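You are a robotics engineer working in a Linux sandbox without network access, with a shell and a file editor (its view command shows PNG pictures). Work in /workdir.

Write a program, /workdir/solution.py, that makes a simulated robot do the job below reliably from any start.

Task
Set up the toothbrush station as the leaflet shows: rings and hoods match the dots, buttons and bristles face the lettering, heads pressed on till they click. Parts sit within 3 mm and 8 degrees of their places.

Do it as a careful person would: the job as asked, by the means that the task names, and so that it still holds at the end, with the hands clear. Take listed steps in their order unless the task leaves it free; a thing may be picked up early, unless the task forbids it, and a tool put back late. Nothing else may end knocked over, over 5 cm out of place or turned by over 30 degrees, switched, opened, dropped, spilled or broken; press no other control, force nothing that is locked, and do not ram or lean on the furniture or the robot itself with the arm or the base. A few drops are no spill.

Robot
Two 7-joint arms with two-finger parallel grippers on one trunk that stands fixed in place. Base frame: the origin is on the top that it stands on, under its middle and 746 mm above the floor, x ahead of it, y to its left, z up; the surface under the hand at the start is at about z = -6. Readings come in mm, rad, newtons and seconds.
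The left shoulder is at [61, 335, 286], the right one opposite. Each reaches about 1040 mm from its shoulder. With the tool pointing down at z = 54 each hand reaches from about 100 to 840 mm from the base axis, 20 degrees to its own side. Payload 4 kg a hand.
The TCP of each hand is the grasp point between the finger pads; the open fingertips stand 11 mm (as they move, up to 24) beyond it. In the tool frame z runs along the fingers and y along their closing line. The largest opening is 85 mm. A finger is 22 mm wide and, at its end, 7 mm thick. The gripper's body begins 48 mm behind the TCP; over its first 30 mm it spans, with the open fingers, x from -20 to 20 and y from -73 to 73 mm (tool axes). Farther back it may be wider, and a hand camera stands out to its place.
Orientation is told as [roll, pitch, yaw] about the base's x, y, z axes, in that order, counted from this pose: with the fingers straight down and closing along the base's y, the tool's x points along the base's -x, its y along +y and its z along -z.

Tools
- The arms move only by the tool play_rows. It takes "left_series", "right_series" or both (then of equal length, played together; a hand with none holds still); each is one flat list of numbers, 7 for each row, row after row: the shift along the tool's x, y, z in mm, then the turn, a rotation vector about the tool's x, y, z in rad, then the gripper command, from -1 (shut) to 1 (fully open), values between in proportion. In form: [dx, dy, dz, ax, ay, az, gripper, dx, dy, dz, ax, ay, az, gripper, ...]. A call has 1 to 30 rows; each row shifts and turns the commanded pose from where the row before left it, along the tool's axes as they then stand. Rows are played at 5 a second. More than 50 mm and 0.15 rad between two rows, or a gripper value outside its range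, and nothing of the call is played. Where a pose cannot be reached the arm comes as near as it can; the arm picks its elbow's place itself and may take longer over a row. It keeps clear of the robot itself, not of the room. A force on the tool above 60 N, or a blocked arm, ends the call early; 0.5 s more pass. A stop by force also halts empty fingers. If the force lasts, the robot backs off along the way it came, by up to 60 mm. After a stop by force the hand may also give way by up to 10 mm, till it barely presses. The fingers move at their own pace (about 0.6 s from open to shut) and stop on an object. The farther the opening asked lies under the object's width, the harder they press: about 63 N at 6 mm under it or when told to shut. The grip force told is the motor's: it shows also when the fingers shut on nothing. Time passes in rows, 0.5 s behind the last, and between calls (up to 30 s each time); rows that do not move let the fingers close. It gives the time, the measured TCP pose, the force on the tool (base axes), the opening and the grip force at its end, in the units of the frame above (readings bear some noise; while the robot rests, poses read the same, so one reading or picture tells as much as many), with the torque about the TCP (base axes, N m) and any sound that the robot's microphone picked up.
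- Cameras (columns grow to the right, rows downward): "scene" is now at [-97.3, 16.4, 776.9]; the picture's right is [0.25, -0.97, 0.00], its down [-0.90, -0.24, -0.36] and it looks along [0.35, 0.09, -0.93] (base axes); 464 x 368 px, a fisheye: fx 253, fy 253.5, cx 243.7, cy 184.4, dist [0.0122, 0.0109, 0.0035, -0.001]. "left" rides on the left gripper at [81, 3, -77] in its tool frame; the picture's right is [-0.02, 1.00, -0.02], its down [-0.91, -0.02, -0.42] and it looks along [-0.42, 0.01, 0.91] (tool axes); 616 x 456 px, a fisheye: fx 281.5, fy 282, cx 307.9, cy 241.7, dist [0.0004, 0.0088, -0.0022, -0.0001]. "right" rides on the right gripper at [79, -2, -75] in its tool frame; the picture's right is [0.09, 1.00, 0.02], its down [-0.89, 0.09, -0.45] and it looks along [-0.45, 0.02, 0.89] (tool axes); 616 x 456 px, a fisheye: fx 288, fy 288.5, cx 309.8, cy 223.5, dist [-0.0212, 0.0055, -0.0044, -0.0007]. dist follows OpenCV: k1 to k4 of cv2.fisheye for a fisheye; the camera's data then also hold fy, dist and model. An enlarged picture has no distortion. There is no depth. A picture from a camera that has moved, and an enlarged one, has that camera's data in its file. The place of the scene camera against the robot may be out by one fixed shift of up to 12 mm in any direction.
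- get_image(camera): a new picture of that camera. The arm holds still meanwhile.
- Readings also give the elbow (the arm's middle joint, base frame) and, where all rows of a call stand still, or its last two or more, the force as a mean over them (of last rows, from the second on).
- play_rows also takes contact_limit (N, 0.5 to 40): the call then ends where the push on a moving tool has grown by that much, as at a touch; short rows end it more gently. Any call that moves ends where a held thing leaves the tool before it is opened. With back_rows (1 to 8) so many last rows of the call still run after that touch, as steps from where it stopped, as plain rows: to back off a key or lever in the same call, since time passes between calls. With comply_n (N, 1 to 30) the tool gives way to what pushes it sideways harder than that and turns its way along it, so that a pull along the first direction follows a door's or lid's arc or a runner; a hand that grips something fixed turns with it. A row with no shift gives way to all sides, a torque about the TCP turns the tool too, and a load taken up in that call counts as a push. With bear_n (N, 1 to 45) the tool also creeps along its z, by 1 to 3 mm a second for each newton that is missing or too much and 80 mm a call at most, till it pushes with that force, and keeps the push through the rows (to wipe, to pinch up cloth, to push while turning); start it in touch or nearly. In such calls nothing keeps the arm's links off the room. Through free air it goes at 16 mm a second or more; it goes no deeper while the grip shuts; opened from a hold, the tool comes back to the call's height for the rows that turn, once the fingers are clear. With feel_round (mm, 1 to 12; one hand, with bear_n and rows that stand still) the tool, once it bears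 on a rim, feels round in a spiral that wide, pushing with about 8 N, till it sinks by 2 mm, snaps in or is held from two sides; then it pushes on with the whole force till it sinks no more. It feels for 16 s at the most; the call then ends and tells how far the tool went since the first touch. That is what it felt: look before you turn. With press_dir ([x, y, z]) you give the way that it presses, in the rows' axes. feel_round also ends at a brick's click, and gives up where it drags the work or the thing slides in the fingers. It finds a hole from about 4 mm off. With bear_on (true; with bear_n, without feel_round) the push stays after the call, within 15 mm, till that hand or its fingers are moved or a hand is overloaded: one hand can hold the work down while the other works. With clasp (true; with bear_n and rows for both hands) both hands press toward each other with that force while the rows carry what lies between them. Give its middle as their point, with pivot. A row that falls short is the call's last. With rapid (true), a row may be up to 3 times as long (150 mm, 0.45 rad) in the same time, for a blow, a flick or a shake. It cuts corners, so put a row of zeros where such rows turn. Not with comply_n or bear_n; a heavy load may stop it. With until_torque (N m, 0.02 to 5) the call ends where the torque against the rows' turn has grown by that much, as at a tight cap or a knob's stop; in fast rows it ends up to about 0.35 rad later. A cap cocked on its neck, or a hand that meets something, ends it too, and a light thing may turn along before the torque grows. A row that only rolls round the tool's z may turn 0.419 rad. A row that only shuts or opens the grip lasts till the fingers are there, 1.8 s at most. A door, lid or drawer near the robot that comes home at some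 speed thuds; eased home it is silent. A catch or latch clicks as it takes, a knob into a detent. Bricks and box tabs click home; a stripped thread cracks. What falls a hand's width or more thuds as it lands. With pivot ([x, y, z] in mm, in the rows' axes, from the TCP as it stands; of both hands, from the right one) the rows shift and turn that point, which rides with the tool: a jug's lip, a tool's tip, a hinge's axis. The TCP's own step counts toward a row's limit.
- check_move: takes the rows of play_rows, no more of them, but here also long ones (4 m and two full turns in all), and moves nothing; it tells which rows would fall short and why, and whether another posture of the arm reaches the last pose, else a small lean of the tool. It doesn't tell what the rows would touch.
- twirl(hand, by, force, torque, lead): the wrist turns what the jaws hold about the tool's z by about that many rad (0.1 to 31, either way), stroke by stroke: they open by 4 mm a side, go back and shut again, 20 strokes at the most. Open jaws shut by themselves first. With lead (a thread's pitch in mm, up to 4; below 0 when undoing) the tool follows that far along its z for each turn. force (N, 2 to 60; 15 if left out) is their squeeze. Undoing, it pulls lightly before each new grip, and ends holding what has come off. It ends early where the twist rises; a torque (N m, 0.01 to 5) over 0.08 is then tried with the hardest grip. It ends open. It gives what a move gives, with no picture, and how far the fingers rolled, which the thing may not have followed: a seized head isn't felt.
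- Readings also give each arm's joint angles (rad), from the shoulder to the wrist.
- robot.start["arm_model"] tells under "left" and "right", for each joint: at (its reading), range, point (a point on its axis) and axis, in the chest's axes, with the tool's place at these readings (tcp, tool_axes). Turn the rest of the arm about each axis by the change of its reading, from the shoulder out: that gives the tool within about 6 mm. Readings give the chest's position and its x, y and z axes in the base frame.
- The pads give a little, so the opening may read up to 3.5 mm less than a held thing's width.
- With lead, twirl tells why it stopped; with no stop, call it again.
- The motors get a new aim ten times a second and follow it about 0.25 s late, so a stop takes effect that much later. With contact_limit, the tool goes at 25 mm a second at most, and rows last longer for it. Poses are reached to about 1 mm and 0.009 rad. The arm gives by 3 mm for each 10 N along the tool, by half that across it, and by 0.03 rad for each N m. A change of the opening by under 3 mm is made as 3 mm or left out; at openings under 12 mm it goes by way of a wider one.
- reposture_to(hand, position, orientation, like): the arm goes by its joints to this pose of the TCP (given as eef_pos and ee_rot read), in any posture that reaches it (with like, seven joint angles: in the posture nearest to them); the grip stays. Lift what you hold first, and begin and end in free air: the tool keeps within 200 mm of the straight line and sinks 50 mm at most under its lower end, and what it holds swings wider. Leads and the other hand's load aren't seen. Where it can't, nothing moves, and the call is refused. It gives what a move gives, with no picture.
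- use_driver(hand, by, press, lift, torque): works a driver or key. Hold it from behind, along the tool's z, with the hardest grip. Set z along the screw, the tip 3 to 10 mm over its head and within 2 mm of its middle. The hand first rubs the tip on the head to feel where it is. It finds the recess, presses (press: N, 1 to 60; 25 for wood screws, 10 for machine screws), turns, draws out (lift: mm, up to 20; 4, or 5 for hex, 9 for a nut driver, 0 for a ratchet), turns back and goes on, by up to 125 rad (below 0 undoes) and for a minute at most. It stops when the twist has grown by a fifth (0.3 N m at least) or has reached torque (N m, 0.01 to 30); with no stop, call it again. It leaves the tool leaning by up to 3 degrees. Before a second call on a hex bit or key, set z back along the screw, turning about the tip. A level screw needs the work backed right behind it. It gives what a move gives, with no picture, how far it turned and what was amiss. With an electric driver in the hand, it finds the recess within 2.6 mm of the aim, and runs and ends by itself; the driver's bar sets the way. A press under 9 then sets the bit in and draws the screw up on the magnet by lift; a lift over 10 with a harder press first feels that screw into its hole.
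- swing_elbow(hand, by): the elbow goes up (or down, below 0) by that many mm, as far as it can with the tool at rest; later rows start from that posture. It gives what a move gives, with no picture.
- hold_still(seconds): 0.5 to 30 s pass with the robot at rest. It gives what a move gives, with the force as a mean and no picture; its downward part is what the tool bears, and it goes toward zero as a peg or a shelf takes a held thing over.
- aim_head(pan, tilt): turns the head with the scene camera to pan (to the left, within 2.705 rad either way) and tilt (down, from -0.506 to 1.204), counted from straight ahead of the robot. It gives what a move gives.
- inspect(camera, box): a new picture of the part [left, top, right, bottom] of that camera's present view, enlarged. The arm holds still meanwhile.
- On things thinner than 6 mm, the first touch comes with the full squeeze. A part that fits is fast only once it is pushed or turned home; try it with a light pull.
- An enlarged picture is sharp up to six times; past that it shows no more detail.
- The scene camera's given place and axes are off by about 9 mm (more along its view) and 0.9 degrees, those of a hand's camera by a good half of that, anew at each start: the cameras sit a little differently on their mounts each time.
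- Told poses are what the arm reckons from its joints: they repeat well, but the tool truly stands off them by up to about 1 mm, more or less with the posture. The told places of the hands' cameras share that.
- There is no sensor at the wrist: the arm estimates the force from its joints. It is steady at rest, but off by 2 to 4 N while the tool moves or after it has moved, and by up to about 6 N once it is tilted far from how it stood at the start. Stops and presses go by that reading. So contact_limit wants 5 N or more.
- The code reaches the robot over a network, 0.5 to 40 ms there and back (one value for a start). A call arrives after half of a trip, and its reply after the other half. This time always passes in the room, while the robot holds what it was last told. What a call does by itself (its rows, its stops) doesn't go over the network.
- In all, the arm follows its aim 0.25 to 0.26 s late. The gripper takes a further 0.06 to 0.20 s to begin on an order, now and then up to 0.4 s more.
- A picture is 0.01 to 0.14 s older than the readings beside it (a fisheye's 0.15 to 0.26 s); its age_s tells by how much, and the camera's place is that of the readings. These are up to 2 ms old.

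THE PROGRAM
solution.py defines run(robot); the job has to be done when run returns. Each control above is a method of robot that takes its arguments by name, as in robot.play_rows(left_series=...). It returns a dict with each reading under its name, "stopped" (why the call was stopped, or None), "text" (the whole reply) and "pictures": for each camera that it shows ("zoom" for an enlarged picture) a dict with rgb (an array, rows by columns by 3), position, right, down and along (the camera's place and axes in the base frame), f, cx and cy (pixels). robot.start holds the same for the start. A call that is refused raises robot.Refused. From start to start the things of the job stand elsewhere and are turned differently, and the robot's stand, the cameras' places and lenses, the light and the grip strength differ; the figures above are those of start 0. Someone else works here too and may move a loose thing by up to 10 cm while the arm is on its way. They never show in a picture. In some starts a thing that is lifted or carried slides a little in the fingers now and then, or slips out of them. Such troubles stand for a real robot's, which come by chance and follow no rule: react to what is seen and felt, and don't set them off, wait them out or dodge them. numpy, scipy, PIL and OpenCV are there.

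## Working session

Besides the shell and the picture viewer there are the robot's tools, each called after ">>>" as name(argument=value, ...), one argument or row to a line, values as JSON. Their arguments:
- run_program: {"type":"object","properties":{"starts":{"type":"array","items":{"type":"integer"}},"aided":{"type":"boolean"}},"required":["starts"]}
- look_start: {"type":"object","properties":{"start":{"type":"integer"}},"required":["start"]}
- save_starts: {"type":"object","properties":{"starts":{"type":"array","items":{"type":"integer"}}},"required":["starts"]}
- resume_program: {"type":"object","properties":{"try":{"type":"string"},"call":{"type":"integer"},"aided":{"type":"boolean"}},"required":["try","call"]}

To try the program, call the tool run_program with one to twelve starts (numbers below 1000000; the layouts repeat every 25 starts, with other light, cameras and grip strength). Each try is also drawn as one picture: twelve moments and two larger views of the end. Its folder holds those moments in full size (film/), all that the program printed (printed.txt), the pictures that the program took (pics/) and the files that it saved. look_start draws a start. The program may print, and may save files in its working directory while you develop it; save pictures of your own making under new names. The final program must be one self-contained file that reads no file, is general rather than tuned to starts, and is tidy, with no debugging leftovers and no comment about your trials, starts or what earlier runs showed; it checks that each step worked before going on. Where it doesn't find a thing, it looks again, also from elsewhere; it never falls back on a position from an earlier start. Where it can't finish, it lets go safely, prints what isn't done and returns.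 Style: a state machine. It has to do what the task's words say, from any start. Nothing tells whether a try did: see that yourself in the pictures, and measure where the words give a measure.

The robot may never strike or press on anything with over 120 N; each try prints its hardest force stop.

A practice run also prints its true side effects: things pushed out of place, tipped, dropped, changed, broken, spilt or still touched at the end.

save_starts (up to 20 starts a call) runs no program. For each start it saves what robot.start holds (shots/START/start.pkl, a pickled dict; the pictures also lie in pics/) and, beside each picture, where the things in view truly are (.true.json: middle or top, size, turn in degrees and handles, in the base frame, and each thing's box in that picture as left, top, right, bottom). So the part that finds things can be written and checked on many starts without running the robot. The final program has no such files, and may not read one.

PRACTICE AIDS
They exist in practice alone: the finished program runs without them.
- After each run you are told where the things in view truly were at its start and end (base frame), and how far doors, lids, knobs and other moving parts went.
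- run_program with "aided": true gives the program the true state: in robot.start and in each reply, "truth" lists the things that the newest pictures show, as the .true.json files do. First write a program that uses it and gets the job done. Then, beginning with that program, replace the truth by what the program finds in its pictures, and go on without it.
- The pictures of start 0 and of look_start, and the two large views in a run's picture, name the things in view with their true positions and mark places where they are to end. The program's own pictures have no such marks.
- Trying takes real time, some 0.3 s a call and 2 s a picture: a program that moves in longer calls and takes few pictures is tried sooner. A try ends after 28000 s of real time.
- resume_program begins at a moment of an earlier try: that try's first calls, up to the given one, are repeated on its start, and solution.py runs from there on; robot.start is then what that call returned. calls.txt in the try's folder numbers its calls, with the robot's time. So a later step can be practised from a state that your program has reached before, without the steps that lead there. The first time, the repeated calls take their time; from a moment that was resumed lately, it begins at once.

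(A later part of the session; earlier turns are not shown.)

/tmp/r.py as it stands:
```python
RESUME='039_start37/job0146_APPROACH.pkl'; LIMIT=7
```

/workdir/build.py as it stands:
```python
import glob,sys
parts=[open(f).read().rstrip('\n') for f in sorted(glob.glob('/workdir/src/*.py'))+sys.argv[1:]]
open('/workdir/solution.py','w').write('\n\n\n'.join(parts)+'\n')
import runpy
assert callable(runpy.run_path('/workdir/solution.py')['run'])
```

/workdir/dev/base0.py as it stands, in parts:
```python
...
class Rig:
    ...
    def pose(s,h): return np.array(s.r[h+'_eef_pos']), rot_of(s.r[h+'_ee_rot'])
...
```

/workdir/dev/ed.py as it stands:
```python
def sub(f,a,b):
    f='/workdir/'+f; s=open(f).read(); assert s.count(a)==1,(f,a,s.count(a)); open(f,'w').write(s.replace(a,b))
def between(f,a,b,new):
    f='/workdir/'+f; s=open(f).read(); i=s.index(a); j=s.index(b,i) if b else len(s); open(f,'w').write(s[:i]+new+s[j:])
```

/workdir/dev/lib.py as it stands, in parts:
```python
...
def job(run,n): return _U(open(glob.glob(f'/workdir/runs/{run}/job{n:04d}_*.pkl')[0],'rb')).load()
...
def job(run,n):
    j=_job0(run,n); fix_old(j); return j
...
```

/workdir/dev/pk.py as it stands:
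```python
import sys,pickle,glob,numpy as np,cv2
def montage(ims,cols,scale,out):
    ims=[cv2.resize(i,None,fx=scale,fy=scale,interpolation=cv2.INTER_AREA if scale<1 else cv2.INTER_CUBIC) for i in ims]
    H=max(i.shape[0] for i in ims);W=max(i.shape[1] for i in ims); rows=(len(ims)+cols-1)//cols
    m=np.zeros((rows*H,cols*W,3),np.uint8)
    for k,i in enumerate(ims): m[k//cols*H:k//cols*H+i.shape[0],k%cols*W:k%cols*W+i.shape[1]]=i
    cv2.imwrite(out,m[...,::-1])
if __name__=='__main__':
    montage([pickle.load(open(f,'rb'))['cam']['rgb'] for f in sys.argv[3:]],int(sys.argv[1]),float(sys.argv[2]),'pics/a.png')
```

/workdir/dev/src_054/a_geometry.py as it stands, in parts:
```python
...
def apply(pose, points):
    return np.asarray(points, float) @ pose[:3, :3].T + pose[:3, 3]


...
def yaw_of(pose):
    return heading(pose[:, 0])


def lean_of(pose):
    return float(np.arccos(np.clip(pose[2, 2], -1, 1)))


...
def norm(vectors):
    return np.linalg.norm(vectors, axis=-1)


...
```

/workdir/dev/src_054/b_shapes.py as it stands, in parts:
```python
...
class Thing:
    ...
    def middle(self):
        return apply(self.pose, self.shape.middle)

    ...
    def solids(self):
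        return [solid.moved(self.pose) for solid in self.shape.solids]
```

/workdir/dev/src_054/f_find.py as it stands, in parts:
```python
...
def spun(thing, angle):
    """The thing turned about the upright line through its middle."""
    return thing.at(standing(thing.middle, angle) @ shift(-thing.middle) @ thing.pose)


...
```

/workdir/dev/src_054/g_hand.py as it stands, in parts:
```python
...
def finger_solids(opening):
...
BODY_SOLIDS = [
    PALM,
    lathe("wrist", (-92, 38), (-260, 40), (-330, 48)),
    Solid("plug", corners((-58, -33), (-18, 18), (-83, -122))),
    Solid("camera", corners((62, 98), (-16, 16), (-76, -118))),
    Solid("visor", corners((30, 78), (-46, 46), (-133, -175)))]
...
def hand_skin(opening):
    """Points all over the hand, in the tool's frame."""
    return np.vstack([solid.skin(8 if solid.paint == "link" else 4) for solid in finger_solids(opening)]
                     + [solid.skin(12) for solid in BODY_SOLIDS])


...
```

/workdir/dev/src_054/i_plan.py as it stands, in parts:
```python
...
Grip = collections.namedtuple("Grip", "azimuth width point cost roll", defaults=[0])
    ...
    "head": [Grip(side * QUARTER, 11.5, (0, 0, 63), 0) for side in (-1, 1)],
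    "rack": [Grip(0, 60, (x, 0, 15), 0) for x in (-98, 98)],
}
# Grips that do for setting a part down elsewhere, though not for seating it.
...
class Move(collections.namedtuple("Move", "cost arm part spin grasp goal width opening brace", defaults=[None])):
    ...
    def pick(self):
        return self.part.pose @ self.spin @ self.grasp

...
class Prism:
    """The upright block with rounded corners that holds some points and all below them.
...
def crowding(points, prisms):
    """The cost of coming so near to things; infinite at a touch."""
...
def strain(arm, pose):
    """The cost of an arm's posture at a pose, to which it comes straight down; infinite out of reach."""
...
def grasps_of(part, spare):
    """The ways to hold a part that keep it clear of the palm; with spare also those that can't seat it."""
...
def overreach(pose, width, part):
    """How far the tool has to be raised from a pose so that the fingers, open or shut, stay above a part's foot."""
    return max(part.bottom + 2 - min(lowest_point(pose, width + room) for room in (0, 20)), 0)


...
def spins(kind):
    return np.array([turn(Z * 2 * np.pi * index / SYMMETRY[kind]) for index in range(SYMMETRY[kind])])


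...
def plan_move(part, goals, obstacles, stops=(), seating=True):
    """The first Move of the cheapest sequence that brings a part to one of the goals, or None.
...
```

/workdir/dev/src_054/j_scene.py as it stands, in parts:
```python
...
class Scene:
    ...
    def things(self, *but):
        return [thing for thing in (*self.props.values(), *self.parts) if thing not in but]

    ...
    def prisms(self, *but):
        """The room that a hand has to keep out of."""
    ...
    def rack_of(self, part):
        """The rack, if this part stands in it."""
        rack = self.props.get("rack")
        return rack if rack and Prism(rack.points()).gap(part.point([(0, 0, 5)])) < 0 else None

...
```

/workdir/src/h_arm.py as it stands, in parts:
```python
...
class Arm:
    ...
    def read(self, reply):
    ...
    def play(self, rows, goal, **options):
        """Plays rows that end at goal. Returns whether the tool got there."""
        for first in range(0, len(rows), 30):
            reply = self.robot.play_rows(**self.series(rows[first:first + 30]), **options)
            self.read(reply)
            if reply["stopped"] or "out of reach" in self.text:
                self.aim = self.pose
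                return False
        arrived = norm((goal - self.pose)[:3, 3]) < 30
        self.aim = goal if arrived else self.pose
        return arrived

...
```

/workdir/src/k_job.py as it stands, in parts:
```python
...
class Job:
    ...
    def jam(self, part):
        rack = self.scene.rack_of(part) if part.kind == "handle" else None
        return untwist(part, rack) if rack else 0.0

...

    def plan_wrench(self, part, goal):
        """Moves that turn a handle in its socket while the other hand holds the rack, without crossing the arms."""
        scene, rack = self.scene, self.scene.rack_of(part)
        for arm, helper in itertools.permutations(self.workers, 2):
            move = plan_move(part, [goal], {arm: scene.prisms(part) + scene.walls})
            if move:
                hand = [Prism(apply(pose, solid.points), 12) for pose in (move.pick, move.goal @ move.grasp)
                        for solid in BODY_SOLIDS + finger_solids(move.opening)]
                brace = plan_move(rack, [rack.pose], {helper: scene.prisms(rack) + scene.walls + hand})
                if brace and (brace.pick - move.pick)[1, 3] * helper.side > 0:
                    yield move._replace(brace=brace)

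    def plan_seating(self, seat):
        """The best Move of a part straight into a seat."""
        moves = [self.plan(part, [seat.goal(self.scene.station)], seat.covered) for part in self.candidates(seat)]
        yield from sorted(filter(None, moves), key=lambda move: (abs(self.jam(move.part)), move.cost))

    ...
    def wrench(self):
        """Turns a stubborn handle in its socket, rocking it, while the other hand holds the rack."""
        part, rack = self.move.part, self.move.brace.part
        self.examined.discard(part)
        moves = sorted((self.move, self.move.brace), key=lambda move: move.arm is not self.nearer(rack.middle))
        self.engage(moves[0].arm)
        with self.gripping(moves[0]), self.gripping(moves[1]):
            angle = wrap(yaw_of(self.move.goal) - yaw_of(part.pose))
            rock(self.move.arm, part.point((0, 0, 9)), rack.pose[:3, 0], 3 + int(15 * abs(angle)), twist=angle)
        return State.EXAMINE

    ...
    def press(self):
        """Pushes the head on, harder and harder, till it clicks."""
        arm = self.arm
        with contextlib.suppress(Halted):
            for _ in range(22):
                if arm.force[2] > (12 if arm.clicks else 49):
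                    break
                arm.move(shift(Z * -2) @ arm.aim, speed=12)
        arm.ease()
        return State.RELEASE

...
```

```bash
cd /workdir && cat calls.sh; ./calls.sh 054_start48 1097 1123 230;  ./calls.sh 054_start48 1200 1222 200 | cut -c1-140
```

```text
#!/bin/bash
# calls.sh RUN FROM TO
awk -v a=$2 -v b=$3 '{ if (match($0,/#[0-9]+/)) n=substr($0,RSTART+1,RLENGTH-1)+0; if (n>=a && n<=b) print }' /workdir/runs/$1/log.txt | grep -v '^     err' | grep -v '^ =' | cut -c1-${4:-200}
   look #1097 AIM head
 * aim head foot [-0.06 -0.05 -0.32] rot [-0.72  0.76 -0.15] [0.88 0.66]  goal [-0.46  1.29  0.02]
>> INSERT #1097
   #1098 1905.9 play 1  l [599.5, 60.7, 259.6] [-0.016, -0.012, 1.597] F [-0.7, 0.3, 1.2] Tz -0.25 o 11.5 34.6 q [0.2, 0.8, -0.6, 0.9, 0.5, 1.5, 0.8]   
   #1099 1908.2 play 11 {'contact_limit': 8} l [600.6, 60.7, 231.0] [-0.019, -0.012, 1.601] F [-0.8, 0.3, 1.6] Tz -0.2 o 11.5 34.5 q [0.2, 0.8, -0.6, 1.0, 0.5, 1.5, 0.8] stopped in row 9 (left hand): the force on the tool changed 
 * insert head [ 0.5   1.25 14.87] PRESS clicks 0
>> PRESS #1099
   #1100 1908.9 play 1  l [599.6, 60.0, 231.2] [-0.012, -0.012, 1.601] F [-0.7, 0.5, 3.8] Tz -0.2 o 11.5 34.5 q [0.2, 0.8, -0.6, 0.9, 0.5, 1.5, 0.8]   
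   #1101 1909.6 play 1  l [599.8, 59.9, 231.1] [-0.012, -0.01, 1.601] F [-1.0, 0.3, 7.1] Tz -0.2 o 11.5 34.8 q [0.2, 0.8, -0.6, 0.9, 0.5, 1.5, 0.8]   
   #1102 1910.3 play 1  l [600.3, 60.6, 230.7] [-0.014, -0.009, 1.6] F [-1.2, 0.3, 9.6] Tz -0.21 o 11.5 34.3 q [0.2, 0.8, -0.6, 0.9, 0.5, 1.5, 0.8]   
   #1103 1911.1 play 1  l [600.8, 60.1, 230.7] [-0.016, -0.009, 1.6] F [-1.3, 0.9, 12.2] Tz -0.17 o 11.5 34.4 q [0.2, 0.8, -0.6, 0.9, 0.5, 1.5, 0.8]   
   #1104 1911.9 play 1  l [600.0, 60.4, 229.1] [-0.016, -0.009, 1.6] F [-0.8, 0.3, 12.2] Tz -0.21 o 11.5 35.1 q [0.2, 0.8, -0.6, 1.0, 0.5, 1.5, 0.8]   
   #1105 1912.6 play 1  l [600.6, 60.5, 226.5] [-0.016, -0.009, 1.6] F [-0.6, 0.2, 11.0] Tz -0.22 o 11.5 34.7 q [0.2, 0.8, -0.6, 1.0, 0.5, 1.5, 0.8]   
   #1106 1913.3 play 1  l [599.8, 60.0, 224.8] [-0.016, -0.009, 1.6] F [-0.8, 0.5, 12.8] Tz -0.19 o 11.5 34.9 q [0.2, 0.8, -0.6, 1.0, 0.5, 1.4, 0.8]   
   #1107 1914.1 play 1  l [600.8, 60.4, 224.9] [-0.016, -0.007, 1.6] F [-1.0, 0.7, 15.9] Tz -0.2 o 11.5 34.5 q [0.2, 0.8, -0.6, 1.0, 0.5, 1.4, 0.8]   
   #1108 1914.8 play 1  l [600.7, 60.2, 224.8] [-0.019, -0.007, 1.601] F [-0.9, 0.6, 18.0] Tz -0.21 o 11.5 34.5 q [0.2, 0.8, -0.6, 1.0, 0.5, 1.4, 0.8]   
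   #1109 1915.5 play 1  l [601.1, 59.9, 224.6] [-0.021, -0.007, 1.601] F [-1.0, 0.9, 20.4] Tz -0.21 o 11.5 34.6 q [0.2, 0.8, -0.6, 1.0, 0.5, 1.4, 0.8]   
   #1110 1916.2 play 1  l [601.4, 59.3, 224.4] [-0.023, -0.005, 1.601] F [-1.1, 1.0, 22.8] Tz -0.23 o 11.5 34.8 q [0.2, 0.8, -0.6, 1.0, 0.5, 1.4, 0.8]   
   #1111 1917.0 play 1  l [601.0, 59.9, 223.2] [-0.023, -0.005, 1.601] F [-1.3, 0.6, 23.5] Tz -0.26 o 11.5 35.3 q [0.2, 0.8, -0.6, 1.0, 0.5, 1.4, 0.8]   
   #1112 1917.7 play 1  l [601.5, 59.9, 222.3] [-0.021, -0.003, 1.6] F [-1.6, 1.0, 25.9] Tz -0.26 o 11.5 35.1 q [0.2, 0.8, -0.6, 1.0, 0.5, 1.4, 0.8]   
   #1113 1918.4 play 1  l [601.3, 59.4, 222.3] [-0.022, -0.005, 1.6] F [-2.0, 1.3, 28.6] Tz -0.24 o 11.5 34.8 q [0.2, 0.8, -0.6, 1.0, 0.5, 1.4, 0.8]   
   #1114 1919.2 play 1  l [601.4, 59.7, 222.2] [-0.024, -0.003, 1.6] F [-1.6, 1.2, 30.8] Tz -0.23 o 11.5 35.0 q [0.2, 0.8, -0.6, 1.0, 0.5, 1.4, 0.8]   
   #1115 1919.9 play 1  l [601.5, 59.6, 222.2] [-0.024, -0.003, 1.6] F [-1.7, 1.1, 33.3] Tz -0.23 o 11.5 34.7 q [0.2, 0.8, -0.6, 1.0, 0.5, 1.4, 0.8]   
   #1116 1920.6 play 1  l [601.5, 59.5, 222.2] [-0.026, -0.004, 1.602] F [-2.2, 1.4, 36.3] Tz -0.22 o 11.5 34.8 q [0.2, 0.8, -0.6, 1.0, 0.5, 1.4, 0.8]   
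   #1117 1921.3 play 1  l [601.7, 59.2, 222.4] [-0.026, -0.004, 1.602] F [-2.5, 1.6, 39.1] Tz -0.22 o 11.5 34.9 q [0.2, 0.8, -0.6, 1.0, 0.5, 1.4, 0.8]   
   #1118 1922.0 play 1  l [602.0, 59.0, 222.4] [-0.026, -0.004, 1.602] F [-2.7, 2.1, 41.7] Tz -0.21 o 11.5 35.1 q [0.2, 0.8, -0.6, 1.0, 0.5, 1.4, 0.8]   
   #1119 1922.8 play 1  l [602.3, 58.4, 222.2] [-0.028, -0.004, 1.602] F [-3.1, 2.1, 44.3] Tz -0.21 o 11.5 34.9 q [0.2, 0.8, -0.6, 1.0, 0.5, 1.4, 0.8]   
 * press head [ 2.2  -1.05  6.07] RELEASE clicks 0
>> RELEASE #1119
   #1120 1925.1 play 1  l [601.3, 59.1, 222.4] [-0.021, -0.005, 1.602] F [0.6, 0.3, 1.1] Tz -0.21 o 19.2 0.0 q [0.2, 0.8, -0.6, 1.0, 0.5, 1.4, 0.8]   
   #1121 1926.6 play 5  l [600.8, 60.8, 230.2] [-0.012, -0.014, 1.602] F [-0.1, 1.0, 1.6] Tz -0.1 o 19.2 0.1 q [0.2, 0.8, -0.6, 0.9, 0.5, 1.5, 0.8]   
!! EXC release #1121 Halted []
>> RECOVER #1121
>> CHOOSE #1121
>> INSPECT #1121
   #1122 1927.8 play 3  l [600.7, 61.7, 329.9] [-0.012, -0.014, 1.602] F [-0.4, 0.5, 0.3] Tz -0.01 o 19.2 0.1 q [0.3, 0.8, -0.6, 0.6, 0.5, 1.8, 0.9]   
   #1123 1938.2 repo 0  l [473.6, 128.9, 330.4] [0.005, -0.199, -1.005] F [0.2, -0.9, 0.2] Tz -0.2 o 19.2 0.1 q [0.4, 0.2, 0.0, 1.5, -0.1, 1.2, -2.5]   
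   #1200 2019.0 play 8 {'contact_limit': 8} l [599.2, 67.8, 220.7] [-0.022, 0.517, 1.623] F [1.0, -1.3, 1.8] Tz -0.32 o 26.5 0.0 q [-0.2, 0.
   #1201 2020.1 play 1  l [599.1, 67.8, 220.7] [-0.022, 0.515, 1.623] F [0.7, -1.1, 2.1] Tz -0.31 o 12.0 35.0 q [-0.2, 0.8, -0.8, 1.3, 0.1, 
>> INSERT #1201
   #1202 2020.8 play 1  l [601.6, 64.7, 221.0] [0.002, 0.501, 1.604] F [-0.3, -0.7, 2.1] Tz -0.11 o 12.0 34.7 q [-0.2, 0.8, -0.8, 1.3, 0.1, 
   #1203 2022.0 play 3 {'contact_limit': 8} l [601.8, 64.2, 221.0] [0.003, 0.497, 1.604] F [-0.1, -0.9, 2.0] Tz -0.12 o 12.0 34.6 q [-0.2, 0
 * insert head [ 0.5  -0.5   5.57] PRESS clicks 0
>> PRESS #1203
   #1204 2022.7 play 1  l [601.8, 64.5, 220.9] [0.004, 0.499, 1.604] F [-0.6, -0.7, 4.8] Tz -0.12 o 12.0 34.5 q [-0.2, 0.8, -0.8, 1.3, 0.1, 
   #1205 2023.4 play 1  l [602.0, 64.4, 220.9] [0.004, 0.501, 1.604] F [-0.8, -0.4, 8.0] Tz -0.13 o 12.0 35.1 q [-0.2, 0.8, -0.8, 1.3, 0.1, 
   #1206 2024.1 play 1  l [602.4, 64.1, 220.7] [0.004, 0.501, 1.604] F [-1.0, 0.0, 10.9] Tz -0.15 o 12.0 34.5 q [-0.2, 0.8, -0.8, 1.3, 0.1, 
   #1207 2024.8 play 1  l [602.4, 63.8, 220.7] [0.0, 0.501, 1.604] F [-1.1, 0.3, 13.7] Tz -0.16 o 12.0 34.7 q [-0.2, 0.8, -0.8, 1.3, 0.1, 1.
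   #1208 2025.6 play 1  l [602.5, 64.2, 220.6] [0.0, 0.503, 1.602] F [-1.5, 0.4, 16.5] Tz -0.15 o 12.0 34.8 q [-0.2, 0.8, -0.8, 1.3, 0.1, 1.
   #1209 2026.3 play 1  l [602.9, 63.8, 220.6] [0.0, 0.501, 1.602] F [-2.1, 0.8, 19.8] Tz -0.13 o 12.0 35.0 q [-0.2, 0.8, -0.8, 1.3, 0.1, 1.
   #1210 2027.0 play 1  l [603.1, 63.7, 220.7] [-0.002, 0.502, 1.602] F [-2.2, 1.1, 22.6] Tz -0.14 o 12.0 34.7 q [-0.2, 0.8, -0.8, 1.3, 0.1,
   #1211 2027.8 play 1  l [603.2, 63.5, 220.7] [-0.004, 0.501, 1.602] F [-2.3, 1.4, 25.3] Tz -0.13 o 12.0 34.8 q [-0.2, 0.8, -0.8, 1.3, 0.1,
   #1212 2028.5 play 1  l [603.6, 63.7, 220.6] [-0.005, 0.502, 1.6] F [-2.5, 1.6, 28.1] Tz -0.14 o 12.0 34.5 q [-0.2, 0.8, -0.8, 1.3, 0.1, 1
   #1213 2029.2 play 1  l [604.2, 64.1, 220.6] [-0.005, 0.504, 1.6] F [-2.6, 2.0, 30.9] Tz -0.17 o 12.0 35.3 q [-0.2, 0.8, -0.8, 1.3, 0.1, 1
   #1214 2029.9 play 1  l [604.2, 63.9, 220.6] [-0.007, 0.504, 1.601] F [-3.0, 2.4, 33.9] Tz -0.16 o 12.0 34.7 q [-0.2, 0.8, -0.8, 1.3, 0.1,
   #1215 2030.7 play 1  l [604.4, 63.7, 220.6] [-0.009, 0.504, 1.601] F [-3.3, 2.6, 36.8] Tz -0.16 o 12.0 34.5 q [-0.2, 0.8, -0.8, 1.3, 0.1,
   #1216 2031.4 play 1  l [604.8, 63.1, 220.4] [-0.009, 0.506, 1.601] F [-3.7, 2.8, 39.5] Tz -0.15 o 12.0 34.4 q [-0.2, 0.8, -0.8, 1.3, 0.1,
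   #1217 2032.1 play 1  l [605.0, 62.8, 220.4] [-0.012, 0.508, 1.598] F [-3.4, 2.4, 42.0] Tz -0.15 o 12.0 35.2 q [-0.2, 0.8, -0.8, 1.3, 0.1,
   #1218 2032.8 play 1  l [605.2, 62.9, 220.3] [-0.014, 0.51, 1.599] F [-3.6, 2.8, 45.0] Tz -0.16 o 12.0 35.1 q [-0.2, 0.8, -0.8, 1.3, 0.1, 
   #1219 2033.6 play 1  l [605.8, 62.6, 216.4] [-0.014, 0.511, 1.597] F [-3.2, 2.0, 42.6] Tz -0.11 o 12.0 35.2 q [-0.2, 0.8, -0.8, 1.3, 0.1,
   #1220 2035.1 play 5  l [601.7, 64.6, 215.5] [0.0, 0.503, 1.602] F [0.7, -2.2, 3.5] Tz -0.09 o 11.5 35.1 q [-0.2, 0.8, -0.8, 1.3, 0.1, 1.0
 * press head [ 0.4  -0.1   0.07] RELEASE clicks 1
>> RELEASE #1220
   #1221 2036.5 play 1  l [601.6, 64.5, 215.5] [0.0, 0.503, 1.602] F [0.2, -2.0, 2.8] Tz -0.08 o 19.5 0.2 q [-0.2, 0.8, -0.8, 1.3, 0.1, 1.0,
   #1222 2038.0 play 5  l [601.5, 64.7, 254.9] [0.0, 0.503, 1.602] F [-0.6, 1.0, 0.1] Tz -0.25 o 19.5 0.0 q [-0.2, 0.8, -0.8, 1.2, 0.1, 1.1,
>> VERIFY #1222
```

```bash
cd /workdir/dev && python - <<'E'
from ed import *
sub('src/h_arm.py',"arrived = norm((goal - self.pose)[:3, 3]) < 30\n","arrived = norm((goal - self.pose)[:3, 3]) < 30 + norm(self.force)\n")
sub('src/k_job.py',"""            for _ in range(22):
                if arm.force[2] > (12 if arm.clicks else 49):""","""            for _ in range(32):
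                if arm.force[2] > (12 if arm.clicks else 52):""")
E
cat lib.py; ls ../runs/054_start37/job0[3-7]*; cd ..; ./tw.sh 054_start37 | cut -c1-200 | head -70
```

```text
import glob,pickle,sys,time
sys.path.insert(0,'/workdir/dev')
for _f in sorted(glob.glob('/workdir/src/*.py')): exec(compile(open(_f).read(),_f,'exec'))
from pk import montage
np.set_printoptions(precision=2,suppress=True,linewidth=200)
def raw(run):
    return [pickle.load(open(f,'rb')) for f in sorted(glob.glob(f'/workdir/runs/{run}/v*.pkl'))]
def survey(i):
    V=raw(f'007_start{i}')[:36]; cams={}
    for v in V:
        if 'dist' in v['cam']: cams.setdefault(v['hand'],Camera(v['hand'],v['cam']))
    views=[]
    for v in V:
        if 'dist' not in v['cam']:
            w=View(cams[v['hand']],v['cam']); w.tag=v['tag']; w.read=v['read']; views.append(w)
    truth={}
    for v in V:
        for t in v['truth']: truth[(t['name'],tuple(np.round(np.array(t['centre'])/6)))]=t
    T=[]
    for t in truth.values():
        if not any(u['name']==t['name'] and norm(np.array(u['centre'])-t['centre'])<4 for u in T): T.append(t)
    return cams,views,T
_C={}
def load(run,tags=None,nums=None):
    out=[]
    for f in sorted(glob.glob(f'/workdir/runs/{run}/v*.pkl')):
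        n=int(f[-8:-4])
        if nums is not None and n not in nums: continue
        d=pickle.load(open(f,'rb'))
        if tags is not None and not any(t in d['tag'] for t in tags): continue
        d['cam']['rgb']=cv2.imdecode(d['cam']['rgb'],1)
        c=Camera.__new__(Camera); c.name=d['hand']; c.correction=d['correction']; c.white=d['white']; c.bias=d.get('bias',np.zeros(3))
        v=View(c,d['cam'],[s.moved(d['pose']) for s in (PALM,*finger_solids(round(d['opening'])))]); v.raw=d['cam']['rgb']; v.tag=d['tag']; v.number=n; v.truth=d['truth']; v.tool=d['pose']; v.opening=d['opening']; out.append(v)
    return out
def label(im,t):
    im=np.ascontiguousarray(im); cv2.putText(im,t,(5,24),0,0.8,(255,255,0),2); return im
def gain(im): return np.clip(im*(200/np.percentile(im,99)),0,255).astype(np.uint8)
def draw(v,things,blockers=(),crop=None,size=300,text=''):
    im=gain(v.raw); k=1; o=np.zeros(2)
    if crop is not None:
        u=v.project(crop); c=(u.min(0)+u.max(0))/2; h=np.ptp(u,axis=0).max()*0.6+6; k=size/(2*h); o=c-h
    else: k=size/im.shape[0]
    im=cv2.warpAffine(v.raw,np.array([[k,0,-o[0]*k],[0,k,-o[1]*k]]),(size,size),flags=cv2.INTER_LINEAR); im=gain(im)
    for t in things:
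        e=contour(t,v,blockers)
        for u,p in zip((v.project(e.points)-o)*k,e.painted): cv2.circle(im,tuple((u*8).round().astype(int).tolist()),6,(255,0,255) if p else(0,255,255),-1,cv2.LINE_AA,3)
    cv2.putText(im,text,(3,14),0,0.45,(255,255,0),1); return im
def tpose(t): return standing([t['centre'][0],t['centre'][1],t['foot_top_z'][0]],np.radians(t['yaw']))@shift((0,1.75*('head' in t['name']),0))
def tthing(t,s):
    w=t['name'].split(); return Thing(w[-1],s,tpose(t),w[0] if w[-1] in('ring','hood') else None)
def tri(obs):
    A=np.zeros((3,3)); b=np.zeros(3)
    for v,u in obs:
        d=unit(v.pose[:3,:3]@np.r_[(np.array(u)-v.centre)/v.focal,1]); M=np.eye(3)-np.outer(d,d); A+=M; b+=M@v.eye
    return np.linalg.solve(A,b)
def onz(v,u,z):
    d=v.pose[:3,:3]@np.r_[(np.array(u)-v.centre)/v.focal,1]; return v.eye+d*(z-v.eye[2])/d[2]
class _U(pickle.Unpickler):
    def persistent_load(s,n): return globals()[n]
Scene.vacated=[]
def job(run,n): return _U(open(glob.glob(f'/workdir/runs/{run}/job{n:04d}_*.pkl')[0],'rb')).load()
_job0=job
def job(run,n):
    j=_job0(run,n); fix_old(j); return j
def fix_old(j):
    if j.scene and not hasattr(j,'workers'):
        j.workers=j.arms; s=j.scene; s.walls=[]
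        c=s.top.centre if hasattr(s,'top') else None
        y=yaw_of(s.station.pose)
        s.lay_top(s.station.pose@shift(Y*60) if c is None else standing((*c,s.table),y+wrap(heading(s.top.axes[:,0])-y,QUARTER)))
        for a in j.arms: a.walls=s.walls
../runs/054_start37/job0326_APPROACH.pkl
../runs/054_start37/job0380_APPROACH.pkl
../runs/054_start37/job0480_APPROACH.pkl
../runs/054_start37/job0541_APPROACH.pkl
../runs/054_start37/job0663_APPROACH.pkl
../runs/054_start37/job0683_INSERT.pkl
../runs/054_start37/job0688_APPROACH.pkl
../runs/054_start37/job0759_APPROACH.pkl
../runs/054_start37/job0779_INSERT.pkl
../runs/054_start37/job0784_APPROACH.pkl
r-69.9] r-69.9] ex 90.9 
== #274 handle TWIST left cost 9.9 tilt 0.00 0.00 w 30.1 44 grasp [ 0. 0. 121.68] (229.7 492.3 -0.8 | 90.9° lean 0.0°)
   [z119 -78° F22 T0.03 o29.9 r-70.0] [z118 -67° F33 T-0.02 o29.9 r-70.1] r-70.0] ex 112.6 
== #326 handle TWIST left cost 12.7 tilt 0.00 0.00 w 29.3 43 grasp [ 0. 0. 136.3] (250.2 437.7 -0.8 | 55.6° lean 0.0°)
   [z132 -111° F17 T-0.66 o29.5 r-67.7] [z127 -97° F18 T-0.69 o31.3 r-63.0] r-67.6] ex 57.3 
== #380 handle TWIST left cost 13.1 tilt 0.00 0.00 w 24.7 39 grasp [ 0. -0. 146.99] (249.9 437.8 -0.9 | 57.3° lean 0.0°)
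   [z144 161° F22 T-0.57 o24.8 r-61.6] [z141 167° F23 T-0.65 o25.9 r-59.4] [z138 170° F24 T-0.71 o26.3 r-58.6] [z136 175° F25 T-0.82 o27.4 r-54.0] [z134 175° F31 T-0.79 o27.4 r-54.2] [z132 176° F25 T-
== #480 handle TWIST left cost 11.1 tilt 0.00 0.00 w 29.3 43 grasp [ 0. 0. 136.3] (300.2 331.9 -0.8 | 59.0° lean 0.0°)
   [z132 -110° F19 T-0.39 o29.2 r-61.5] [z128 -101° F20 T-0.62 o30.2 r-58.4] [z121 -97° F19 T-0.41 o31.3 r-59.3] r-63.7] ex 60.8 
== #541 handle TWIST left cost 10.8 tilt 0.00 0.00 w 26.2 40 grasp [ 0. -0. 136.52] (300.0 332.0 -0.9 | 60.8° lean 0.0°)
   [z132 162° F20 T-0.46 o26.3 r-58.8] [z130 169° F28 T-0.59 o26.6 r-55.3] [z128 172° F32 T-0.72 o27.7 r-54.2] [z126 174° F30 T-0.5 o28.1 r-53.8] [z125 175° F30 T-0.66 o28.4 r-52.9] [z123 175° F28 T-0
== #663 handle left cost 12.8 tilt 0.25 0.25 w 30.1 44 grasp [ 3.11 0. 121.29] (267.1 384.6 -0.8 | -54.2° lean 0.0°)
   
== #688 handle TWIST left cost 9.3 tilt 0.00 0.00 w 27.0 41 grasp [ -0. 0. 121.91] (299.6 332.2 -0.9 | 61.1° lean 0.0°)
   [z118 -40° F25 T0.29 o26.6 r-68.7] [z118 -43° F28 T-0.16 o26.6 r-69.9] [z118 -49° F28 T-0.04 o26.6 r-72.6] [z118 -51° F33 T-0.1 o26.6 r-60.2] [z118 -64° F37 T-0.07 o26.6 r-60.4] r-60.3] ex 27.1 
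== #759 handle left cost 10.4 tilt 0.00 0.00 w 30.1 44 grasp [ 0. 0. 121.68] (299.5 332.3 -1.0 | 27.1° lean 0.0°)
   
== #784 handle left cost 12.9 tilt 0.25 0.25 w 30.1 44 grasp [ 3.11 0. 121.29] (207.0 482.8 -0.9 | 122.2° lean 0.0°)
   
== #810 handle left cost 12.9 tilt 0.65 0.65 w 30.1 44 grasp [ -7.61 -0. 119.12] (235.3 432.6 -1.0 | 119.3° lean 0.0°)
   
```

```bash
cd /workdir/dev && cat > t60.py <<'E'
exec(open('lib.py').read())
for run,n in (('054_start37',380),('054_start37',541),('054_start37',688),('047_start62',392),('047_start62',883)):
    j=job(run,n); part=j.move.part; sc=j.scene; rack=sc.rack_of(part)
    goal=spun(part,j.jam(part)).pose
    print(run,n,part.pose[:3,3],'jam',j.jam(part),'rack',rack.pose[:3,3],np.degrees(yaw_of(rack.pose)),rack.scale)
    for arm,helper in itertools.permutations(j.workers,2):
        move=plan_move(part,[goal],{arm:sc.prisms(part)+sc.walls})
        b0=plan_move(rack,[rack.pose],{helper:sc.prisms(rack)+sc.walls})
        b1=plan_move(rack,[rack.pose],{helper:sc.walls})
        print('  ',arm.name,move and round(move.cost,1),'brace free',b1 and (round(b1.cost,1),b1.pick[:3,3],round(np.pi-lean_of(b1.pick),2)),'brace among things',b0 and (round(b0.cost,1),b0.pick[:3,3],round(np.pi-lean_of(b0.pick),2)))
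    print('  wrench',[(m.arm.name,round(m.cost,1),round(m.brace.cost,1),m.brace.pick[:3,3]) for m in j.plan_wrench(part,goal)])
E
python t60.py
```

```text
054_start37 380 [249.94 437.79  -0.9 ] jam 1.0013457444546052 rack [260.1  410.27  -7.06] -67.58915952403424 1.039146454982658
   left 13.1 brace free (np.float64(10.6), array([300.28, 312.83,  15.05]), 0.5) brace among things None
   right None brace free (np.float64(8.9), array([299.63, 314.42,  15.73]), 0.25) brace among things None
  wrench []
054_start37 541 [300.   332.03  -0.89] jam 1.008753864481668 rack [259.88 411.21  -7.06] -63.69167060189539 1.039146454982658
   left 10.8 brace free (np.float64(10.9), array([307.01, 315.89,  14.45]), 0.65) brace among things None
   right 12.5 brace free (np.float64(8.7), array([305.83, 318.27,  15.73]), 0.25) brace among things None
  wrench []
054_start37 688 [299.64 332.21  -0.95] jam -0.6101691314849509 rack [253.06 410.11  -7.06] -61.604904961557594 1.039146454982658
   left 9.3 brace free (np.float64(10.9), array([303.63, 316.56,  14.45]), 0.65) brace among things None
   right 12.3 brace free (np.float64(8.7), array([302.36, 318.9 ,  15.73]), 0.25) brace among things None
  wrench []
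047_start62 392 [293.34 326.85  -0.6 ] jam 0.9638769585233522 rack [257.27 406.86  -6.72] -64.0875792114253 1.0401087865032472
   left 11.0 brace free (np.float64(10.8), array([303.37, 311.97,  15.4 ]), 0.5) brace among things None
   right 12.3 brace free (np.float64(8.8), array([302.61, 313.52,  16.08]), 0.25) brace among things None
  wrench []
047_start62 883 [292.54 327.04  -0.8 ] jam -0.5245773514581646 rack [249.63 403.06  -6.72] -61.363292920701134 1.0401087865032472
   left 10.3 brace free (np.float64(10.9), array([300.64, 309.65,  14.79]), 0.65) brace among things None
   right 17.3 brace free (np.float64(8.8), array([299.36, 311.98,  16.08]), 0.25) brace among things None
  wrench []
```

```bash
cd /workdir/dev && cat > t61.py <<'E'
exec(open('lib.py').read())
for run,n in (('054_start37',541),('047_start62',392)):
    j=job(run,n); part=j.move.part; sc=j.scene; rack=sc.rack_of(part)
    print(run,[(str(t),t.middle.round()) for t in sc.things() if norm(t.middle-rack.middle)<300])
    for arm in j.arms:
        for g in grasps_of(rack,False):
            for sp in spins('rack'):
                pose=rack.pose@sp@g.pose
                if pose[2,2]>-0.55 or np.pi-lean_of(pose)<0.4: continue
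                pts=apply(pose,hand_skin(round(g.width+7)))
                bl=[str(t) for t in sc.things(rack) if crowding(pts,[Prism(s.points) for s in t.solids()])==np.inf]
                if 'handle' not in bl: print(arm.name,pose[:3,3],pose[:3,2],pose[:3,0],'over %.0f'%overreach(pose,g.width,rack),'strain %.1f'%strain(arm,pose),bl)
E
python t61.py; grep -n "rack" ../src/d_station.py ../src/b_shapes.py
```

```text
054_start37 [('rack', array([260., 411.,   6.])), ('handle', array([220., 489.,  83.])), ('handle', array([246., 437.,  83.])), ('handle', array([300., 332.,  83.])), ('handle', array([273., 385.,  83.])), ('tray', array([262., 115.,  23.])), ('beaker', array([307., 221.,  46.]))]
left [307.01 315.89  14.45] [-0.27  0.54 -0.8 ] [ 0.35 -0.71 -0.61] over 0 strain 2.3 ['station', 'beaker']
left [212.75 506.54  14.45] [ 0.27 -0.54 -0.8 ] [-0.35  0.71 -0.61] over 0 strain inf []
left [307.38 315.14  13.71] [-0.32  0.64 -0.7 ] [ 0.31 -0.62 -0.72] over 0 strain 2.5 ['station', 'beaker']
left [212.38 507.28  13.71] [ 0.32 -0.64 -0.7 ] [-0.31  0.62 -0.72] over 0 strain inf []
right [307.01 315.89  14.45] [-0.27  0.54 -0.8 ] [ 0.35 -0.71 -0.61] over 0 strain 2.9 ['station', 'beaker']
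right [212.75 506.54  14.45] [ 0.27 -0.54 -0.8 ] [-0.35  0.71 -0.61] over 0 strain inf []
right [307.38 315.14  13.71] [-0.32  0.64 -0.7 ] [ 0.31 -0.62 -0.72] over 0 strain 3.3 ['station', 'beaker']
right [212.38 507.28  13.71] [ 0.32 -0.64 -0.7 ] [-0.31  0.62 -0.72] over 0 strain inf []
047_start62 [('rack', array([257., 407.,   6.])), ('handle', array([219., 485.,  83.])), ('handle', array([246., 436.,  83.])), ('handle', array([270., 380.,  83.])), ('handle', array([293., 327.,  83.])), ('tray', array([262., 114.,  24.])), ('beaker', array([405., 374.,  34.])), ('beaker', array([502., 478.,  34.])), ('timer', array([136., 429.,  31.]))]
left [303.77 311.13  14.79] [-0.26  0.54 -0.8 ] [ 0.35 -0.72 -0.61] over 0 strain 2.3 ['station']
left [210.76 502.58  14.79] [ 0.26 -0.54 -0.8 ] [-0.35  0.72 -0.61] over 0 strain inf []
left [304.14 310.38  14.06] [-0.31  0.65 -0.7 ] [ 0.3  -0.63 -0.72] over 0 strain 2.5 ['station']
left [210.4  503.33  14.06] [ 0.31 -0.65 -0.7 ] [-0.3   0.63 -0.72] over 0 strain inf []
right [303.77 311.13  14.79] [-0.26  0.54 -0.8 ] [ 0.35 -0.72 -0.61] over 0 strain 2.9 ['station']
right [210.76 502.58  14.79] [ 0.26 -0.54 -0.8 ] [-0.35  0.72 -0.61] over 0 strain inf []
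right [304.14 310.38  14.06] [-0.31  0.65 -0.7 ] [ 0.3  -0.63 -0.72] over 0 strain 3.3 ['station']
right [210.4  503.33  14.06] [ 0.31 -0.65 -0.7 ] [-0.3   0.63 -0.72] over 0 strain inf []
../src/b_shapes.py:88:SYMMETRY = {"timer": 24, "beaker": 24, "ring": 24, "tray": 2, "hood": 2, "rack": 2, "board": 2,
../src/b_shapes.py:115:    "rack": Shape([loft("wood", (0, 112, 30, 1), (24.5, 112, 30, 1))],
```

```bash
cd /workdir/dev && grep -n "range(32)\|30 + norm" ../src/*.py; cat > t62.py <<'E'
exec(open('lib.py').read())
def hand_prisms(move,b=12):
    return [Prism(apply(pose, solid.points), b) for pose in (move.pick, move.goal @ move.grasp) for solid in BODY_SOLIDS + finger_solids(move.opening)]
def d(m): return m and '%s c%.1f at %s axis %s cam %s'%(m.arm.name,m.cost,m.pick[:3,3].round(),m.pick[:3,2],m.pick[:3,0])
for run,n in (('054_start37',380),('054_start37',541),('054_start37',688),('047_start62',392),('047_start62',883),('047_start62',1128)):
    j=job(run,n); part=j.move.part; sc=j.scene; rack=sc.rack_of(part)
    if not rack: continue
    goal=spun(part,j.jam(part)).pose
    print(run,n,part.pose[:3,3],'jam %.2f'%j.jam(part))
    for arm,helper in itertools.permutations(j.workers,2):
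        move=plan_move(part,[goal],{arm:sc.prisms(part)+sc.walls})
        if not move: continue
        print('  twist',d(move))
        for o in sc.parts:
            if o is not part and o.kind=='handle' and sc.rack_of(o) and (o.middle-part.middle)[1]*helper.side>0:
                b=plan_move(o,[o.pose],{helper:sc.prisms(o)+sc.walls+hand_prisms(move)},seating=False)
                print('     brace %.0f'%norm(o.middle-part.middle),d(b))
E
python t62.py
```

```text
../src/h_arm.py:116:        arrived = norm((goal - self.pose)[:3, 3]) < 30 + norm(self.force)
../src/k_job.py:650:            for _ in range(32):
054_start37 380 [249.94 437.79  -0.9 ] jam 1.00
  twist left c13.1 at [250. 438. 146.] axis [-0. -0. -1.] cam [ 0.84 -0.54  0.  ]
     brace 117 right c30.3 at [287. 320. 116.] axis [ 0.26  0.4  -0.88] cam [-0.48 -0.73 -0.48]
     brace 58 None
054_start37 541 [300.   332.03  -0.89] jam 1.01
  twist left c10.8 at [300. 332. 136.] axis [-0. -0. -1.] cam [ 0.87 -0.49  0.  ]
  twist right c12.5 at [297. 327. 119.] axis [ 0.23  0.42 -0.88] cam [0.43 0.77 0.48]
     brace 176 left c11.4 at [220. 489. 135.] axis [ 0.  0. -1.] cam [-0.48  0.88  0.  ]
     brace 118 left c13.5 at [244. 440. 120.] axis [ 0.11 -0.22 -0.97] cam [-0.42  0.87 -0.25]
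     brace 60 None
054_start37 688 [299.64 332.21  -0.95] jam -0.61
  twist left c9.3 at [300. 332. 121.] axis [ 0.  0. -1.] cam [-0.88  0.48  0.  ]
  twist right c12.3 at [297. 327. 119.] axis [ 0.23  0.42 -0.88] cam [0.42 0.77 0.48]
     brace 178 left c10.9 at [209. 489. 120.] axis [ 0.13 -0.21 -0.97] cam [-0.5   0.83 -0.25]
     brace 120 left c15.0 at [236. 438. 135.] axis [ 0.12 -0.22 -0.97] cam [-0.45  0.86 -0.25]
047_start62 392 [293.34 326.85  -0.6 ] jam 0.96
  twist left c11.0 at [293. 327. 136.] axis [-0. -0. -1.] cam [ 0.89 -0.45  0.  ]
  twist right c12.3 at [291. 321. 120.] axis [ 0.22  0.43 -0.88] cam [0.4  0.78 0.48]
     brace 175 left c12.0 at [219. 485. 136.] axis [ 0.  0. -1.] cam [-0.47  0.88  0.  ]
     brace 120 left c13.5 at [244. 439. 136.] axis [ 0.14 -0.21 -0.97] cam [-0.53  0.81 -0.25]
     brace 58 None
047_start62 883 [292.54 327.04  -0.8 ] jam -0.52
  twist left c10.3 at [293. 327. 121.] axis [ 0.  0. -1.] cam [-0.83  0.55  0.  ]
  twist right c17.3 at [289. 322. 134.] axis [ 0.27  0.4  -0.88] cam [0.49 0.73 0.48]
     brace 58 None
047_start62 1128 [291.97 327.07  -0.92] jam -0.58
  twist left c11.0 at [296. 332. 119.] axis [-0.3  -0.38 -0.88] cam [ 0.54  0.69 -0.48]
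  twist right c12.4 at [298. 322. 118.] axis [-0.48  0.37 -0.8 ] cam [ 0.63 -0.49 -0.61]
```

```bash
cd /workdir/dev && python - <<'E'
from ed import *
between('src/k_job.py','    def plan_wrench(self','    def plan_seating(','''    def plan_wrench(self, part, goal):
        """Moves that turn a handle in its socket while the other hand holds the rack by another one, arms uncrossed."""
        scene = self.scene
        for arm, helper in itertools.permutations(self.workers, 2):
            move = plan_move(part, [goal], {arm: scene.prisms(part) + scene.walls})
            for other in scene.parts if move else ():
                if other.kind == "handle" and scene.rack_of(other) and (other.middle - part.middle)[1] * helper.side > 30:
                    hand = [Prism(apply(pose, solid.points), 12) for pose in (move.pick, move.goal @ move.grasp)
                            for solid in BODY_SOLIDS + finger_solids(move.opening)]
                    brace = plan_move(other, [other.pose], {helper: scene.prisms(other) + scene.walls + hand})
                    if brace:
                        yield move._replace(brace=brace)

''')
sub('src/k_job.py','part, rack = self.move.part, self.move.brace.part\n','part, rack = self.move.part, self.scene.props["rack"]\n')
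sub('src/i_plan.py','''    "rack": [Grip(0, 60, (x, 0, 15), 0) for x in (-98, 98)],\n''','')
E
cd ..; cat res.sh; cat dev/resume.py 2>/dev/null; ls runs/047_start62/job0[3-5]*
```

```text
#!/bin/bash
# res.sh RUN CALL [number of CHOOSE states to run]
cd /workdir; f=$(ls runs/$1/job$(printf %04d $2)_*.pkl | head -1); echo "RESUME='${f#runs/}'; LIMIT=${3:-999}" > /tmp/r.py; cat /tmp/r.py
python build.py /tmp/r.py dev/resume.py dev/hook.py; rm -f log.txt
def run(robot):
    j=load_job(robot,RESUME); state=State[RESUME.split('_')[-1][:-4]]; n=0
    while state is not State.DONE:
        n+=state is State.CHOOSE
        if n>LIMIT: break
        try: state=getattr(j,state.name.lower())()
        except (Halted,robot.Refused):
            j.halts+=1; state=State.RECOVER if j.halts<MOST_HALTS else State.FINISH
runs/047_start62/job0335_APPROACH.pkl
runs/047_start62/job0392_APPROACH.pkl
runs/047_start62/job0477_APPROACH.pkl
runs/047_start62/job0498_INSERT.pkl
runs/047_start62/job0503_APPROACH.pkl
runs/047_start62/job0523_INSERT.pkl
runs/047_start62/job0528_APPROACH.pkl
runs/047_start62/job0543_INSERT.pkl
runs/047_start62/job0548_INSPECT.pkl
runs/047_start62/job0555_APPROACH.pkl
runs/047_start62/job0555_CHOOSE.pkl
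runs/047_start62/job0570_INSERT.pkl
runs/047_start62/job0575_APPROACH.pkl
runs/047_start62/job0588_INSERT.pkl
runs/047_start62/job0593_INSPECT.pkl
```

```bash
cd /workdir && sed -i "s/state=State\[RESUME.split('_')\[-1\]\[:-4\]\]; n=0/state=State[RESUME.split('_')[-1][:-4]]; n=0\n    if state is State.APPROACH and REPLAN: state=State.CHOOSE; j.shifts[j.move.part]-=j.seat is None/" dev/resume.py && sed -i 's/LIMIT=${3:-999}"/LIMIT=${3:-999}; REPLAN=${4:-0}"/' res.sh && cat dev/resume.py && ./res.sh 047_start62 392 3 1; grep "^==" runs/047_start62/log.txt | head -5 | cut -c1-150
```

```text
def run(robot):
    j=load_job(robot,RESUME); state=State[RESUME.split('_')[-1][:-4]]; n=0
    if state is State.APPROACH and REPLAN: state=State.CHOOSE; j.shifts[j.move.part]-=j.seat is None
    while state is not State.DONE:
        n+=state is State.CHOOSE
        if n>LIMIT: break
        try: state=getattr(j,state.name.lower())()
        except (Halted,robot.Refused):
            j.halts+=1; state=State.RECOVER if j.halts<MOST_HALTS else State.FINISH
RESUME='047_start62/job0392_APPROACH.pkl'; LIMIT=3; REPLAN=1
== #93 tray  right cost 9.7 tilt 0.00 0.00 w 32.9 47 grasp [ 0.    0.   49.78] (517.6 -252.1 -6.9 | 120.2° lean 0.0°) cpu 1.8
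== #150 handle TWIST left cost 10.0 tilt 0.00 0.00 w 30.2 44 grasp [  0.     0.   121.78] (229.2 491.7 -0.6 | 91.1° lean 0.0°) cpu 2.3
== #200 handle TWIST left cost 13.0 tilt 0.00 0.00 w 27.9 42 grasp [  0.     0.   146.92] (249.0 436.9 -0.5 | 56.2° lean 0.0°) cpu 2.2
== #275 handle TWIST left cost 11.3 tilt 0.00 0.00 w 26.2 40 grasp [  0.    -0.   136.63] (248.9 437.4 -0.5 | 55.7° lean 0.0°) cpu 2.2
== #335 handle TWIST left cost 11.3 tilt 0.00 0.00 w 29.3 43 grasp [ -0.    -0.   136.41] (293.4 326.7 -0.5 | 57.7° lean 0.0°) cpu 2.1
```

>>> resume_program(
  try="047_start62",
  call=392,
  aided=true,
)

```text
start 62: the program ran to its end; ended at 747 s after 54 calls; force stops 0; side effects: none; picture: runs/055_start62/film.png
truly, at the start (base frame, mm): toothbrush handle middle [230.0, 492.0, 83.0], turned 90.0 degrees; red ring middle [568.0, -167.0, -2.0], turned 98.0 degrees; red hood middle [165.0, 16.0, 8.0], turned 50.0 degrees; toothbrush handle middle [250.0, 437.0, 83.0], turned 55.0 degrees; yellow ring middle [223.0, -312.0, -2.0], turned -38.0 degrees; yellow hood middle [488.0, -165.0, 8.0], turned 105.0 degrees; toothbrush handle middle [270.0, 383.0, 83.0], turned -63.0 degrees; green ring middle [176.0, -321.0, -2.0], turned -63.0 degrees; green hood middle [175.0, -222.0, 8.0], turned -167.0 degrees; toothbrush handle middle [290.0, 328.0, 83.0], turned 53.0 degrees; blue ring middle [409.0, 43.0, -2.0], turned 127.0 degrees; blue hood middle [155.0, -64.0, 8.0], turned -99.0 degrees; rinsing beaker middle [406.0, 374.0, 34.0], turned 20.0 degrees; rinsing beaker middle [503.0, 476.0, 34.0], turned 159.0 degrees; floss tray middle [518.0, -253.0, 11.0], turned -60.0 degrees; sand timer middle [137.0, 430.0, 31.0], turned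 -119.0 degrees
truly, at the end (base frame, mm): toothbrush handle middle [219.0, 483.0, 83.0], turned 118.0 degrees; red ring middle [568.0, -167.0, -2.0], turned 98.0 degrees; red hood middle [165.0, 16.0, 8.0], turned 50.0 degrees; toothbrush handle middle [245.0, 433.0, 83.0], turned 33.0 degrees; yellow ring middle [223.0, -312.0, -2.0], turned -38.0 degrees; yellow hood middle [488.0, -165.0, 8.0], turned 105.0 degrees; toothbrush handle middle [271.0, 381.0, 83.0], turned -57.0 degrees; green ring middle [176.0, -321.0, -2.0], turned -63.0 degrees; green hood middle [175.0, -222.0, 8.0], turned -167.0 degrees; toothbrush handle middle [295.0, 328.0, 83.0], turned 61.0 degrees; blue ring middle [409.0, 43.0, -2.0], turned 127.0 degrees; blue hood middle [155.0, -64.0, 8.0], turned -99.0 degrees; rinsing beaker middle [406.0, 374.0, 34.0], turned 20.0 degrees; rinsing beaker middle [503.0, 476.0, 34.0], turned 159.0 degrees; floss tray middle [262.0, 114.0, 23.0], turned 86.0 degrees; sand timer middle [254.0, 8.0, 43.0], turned 87.0 degrees
```

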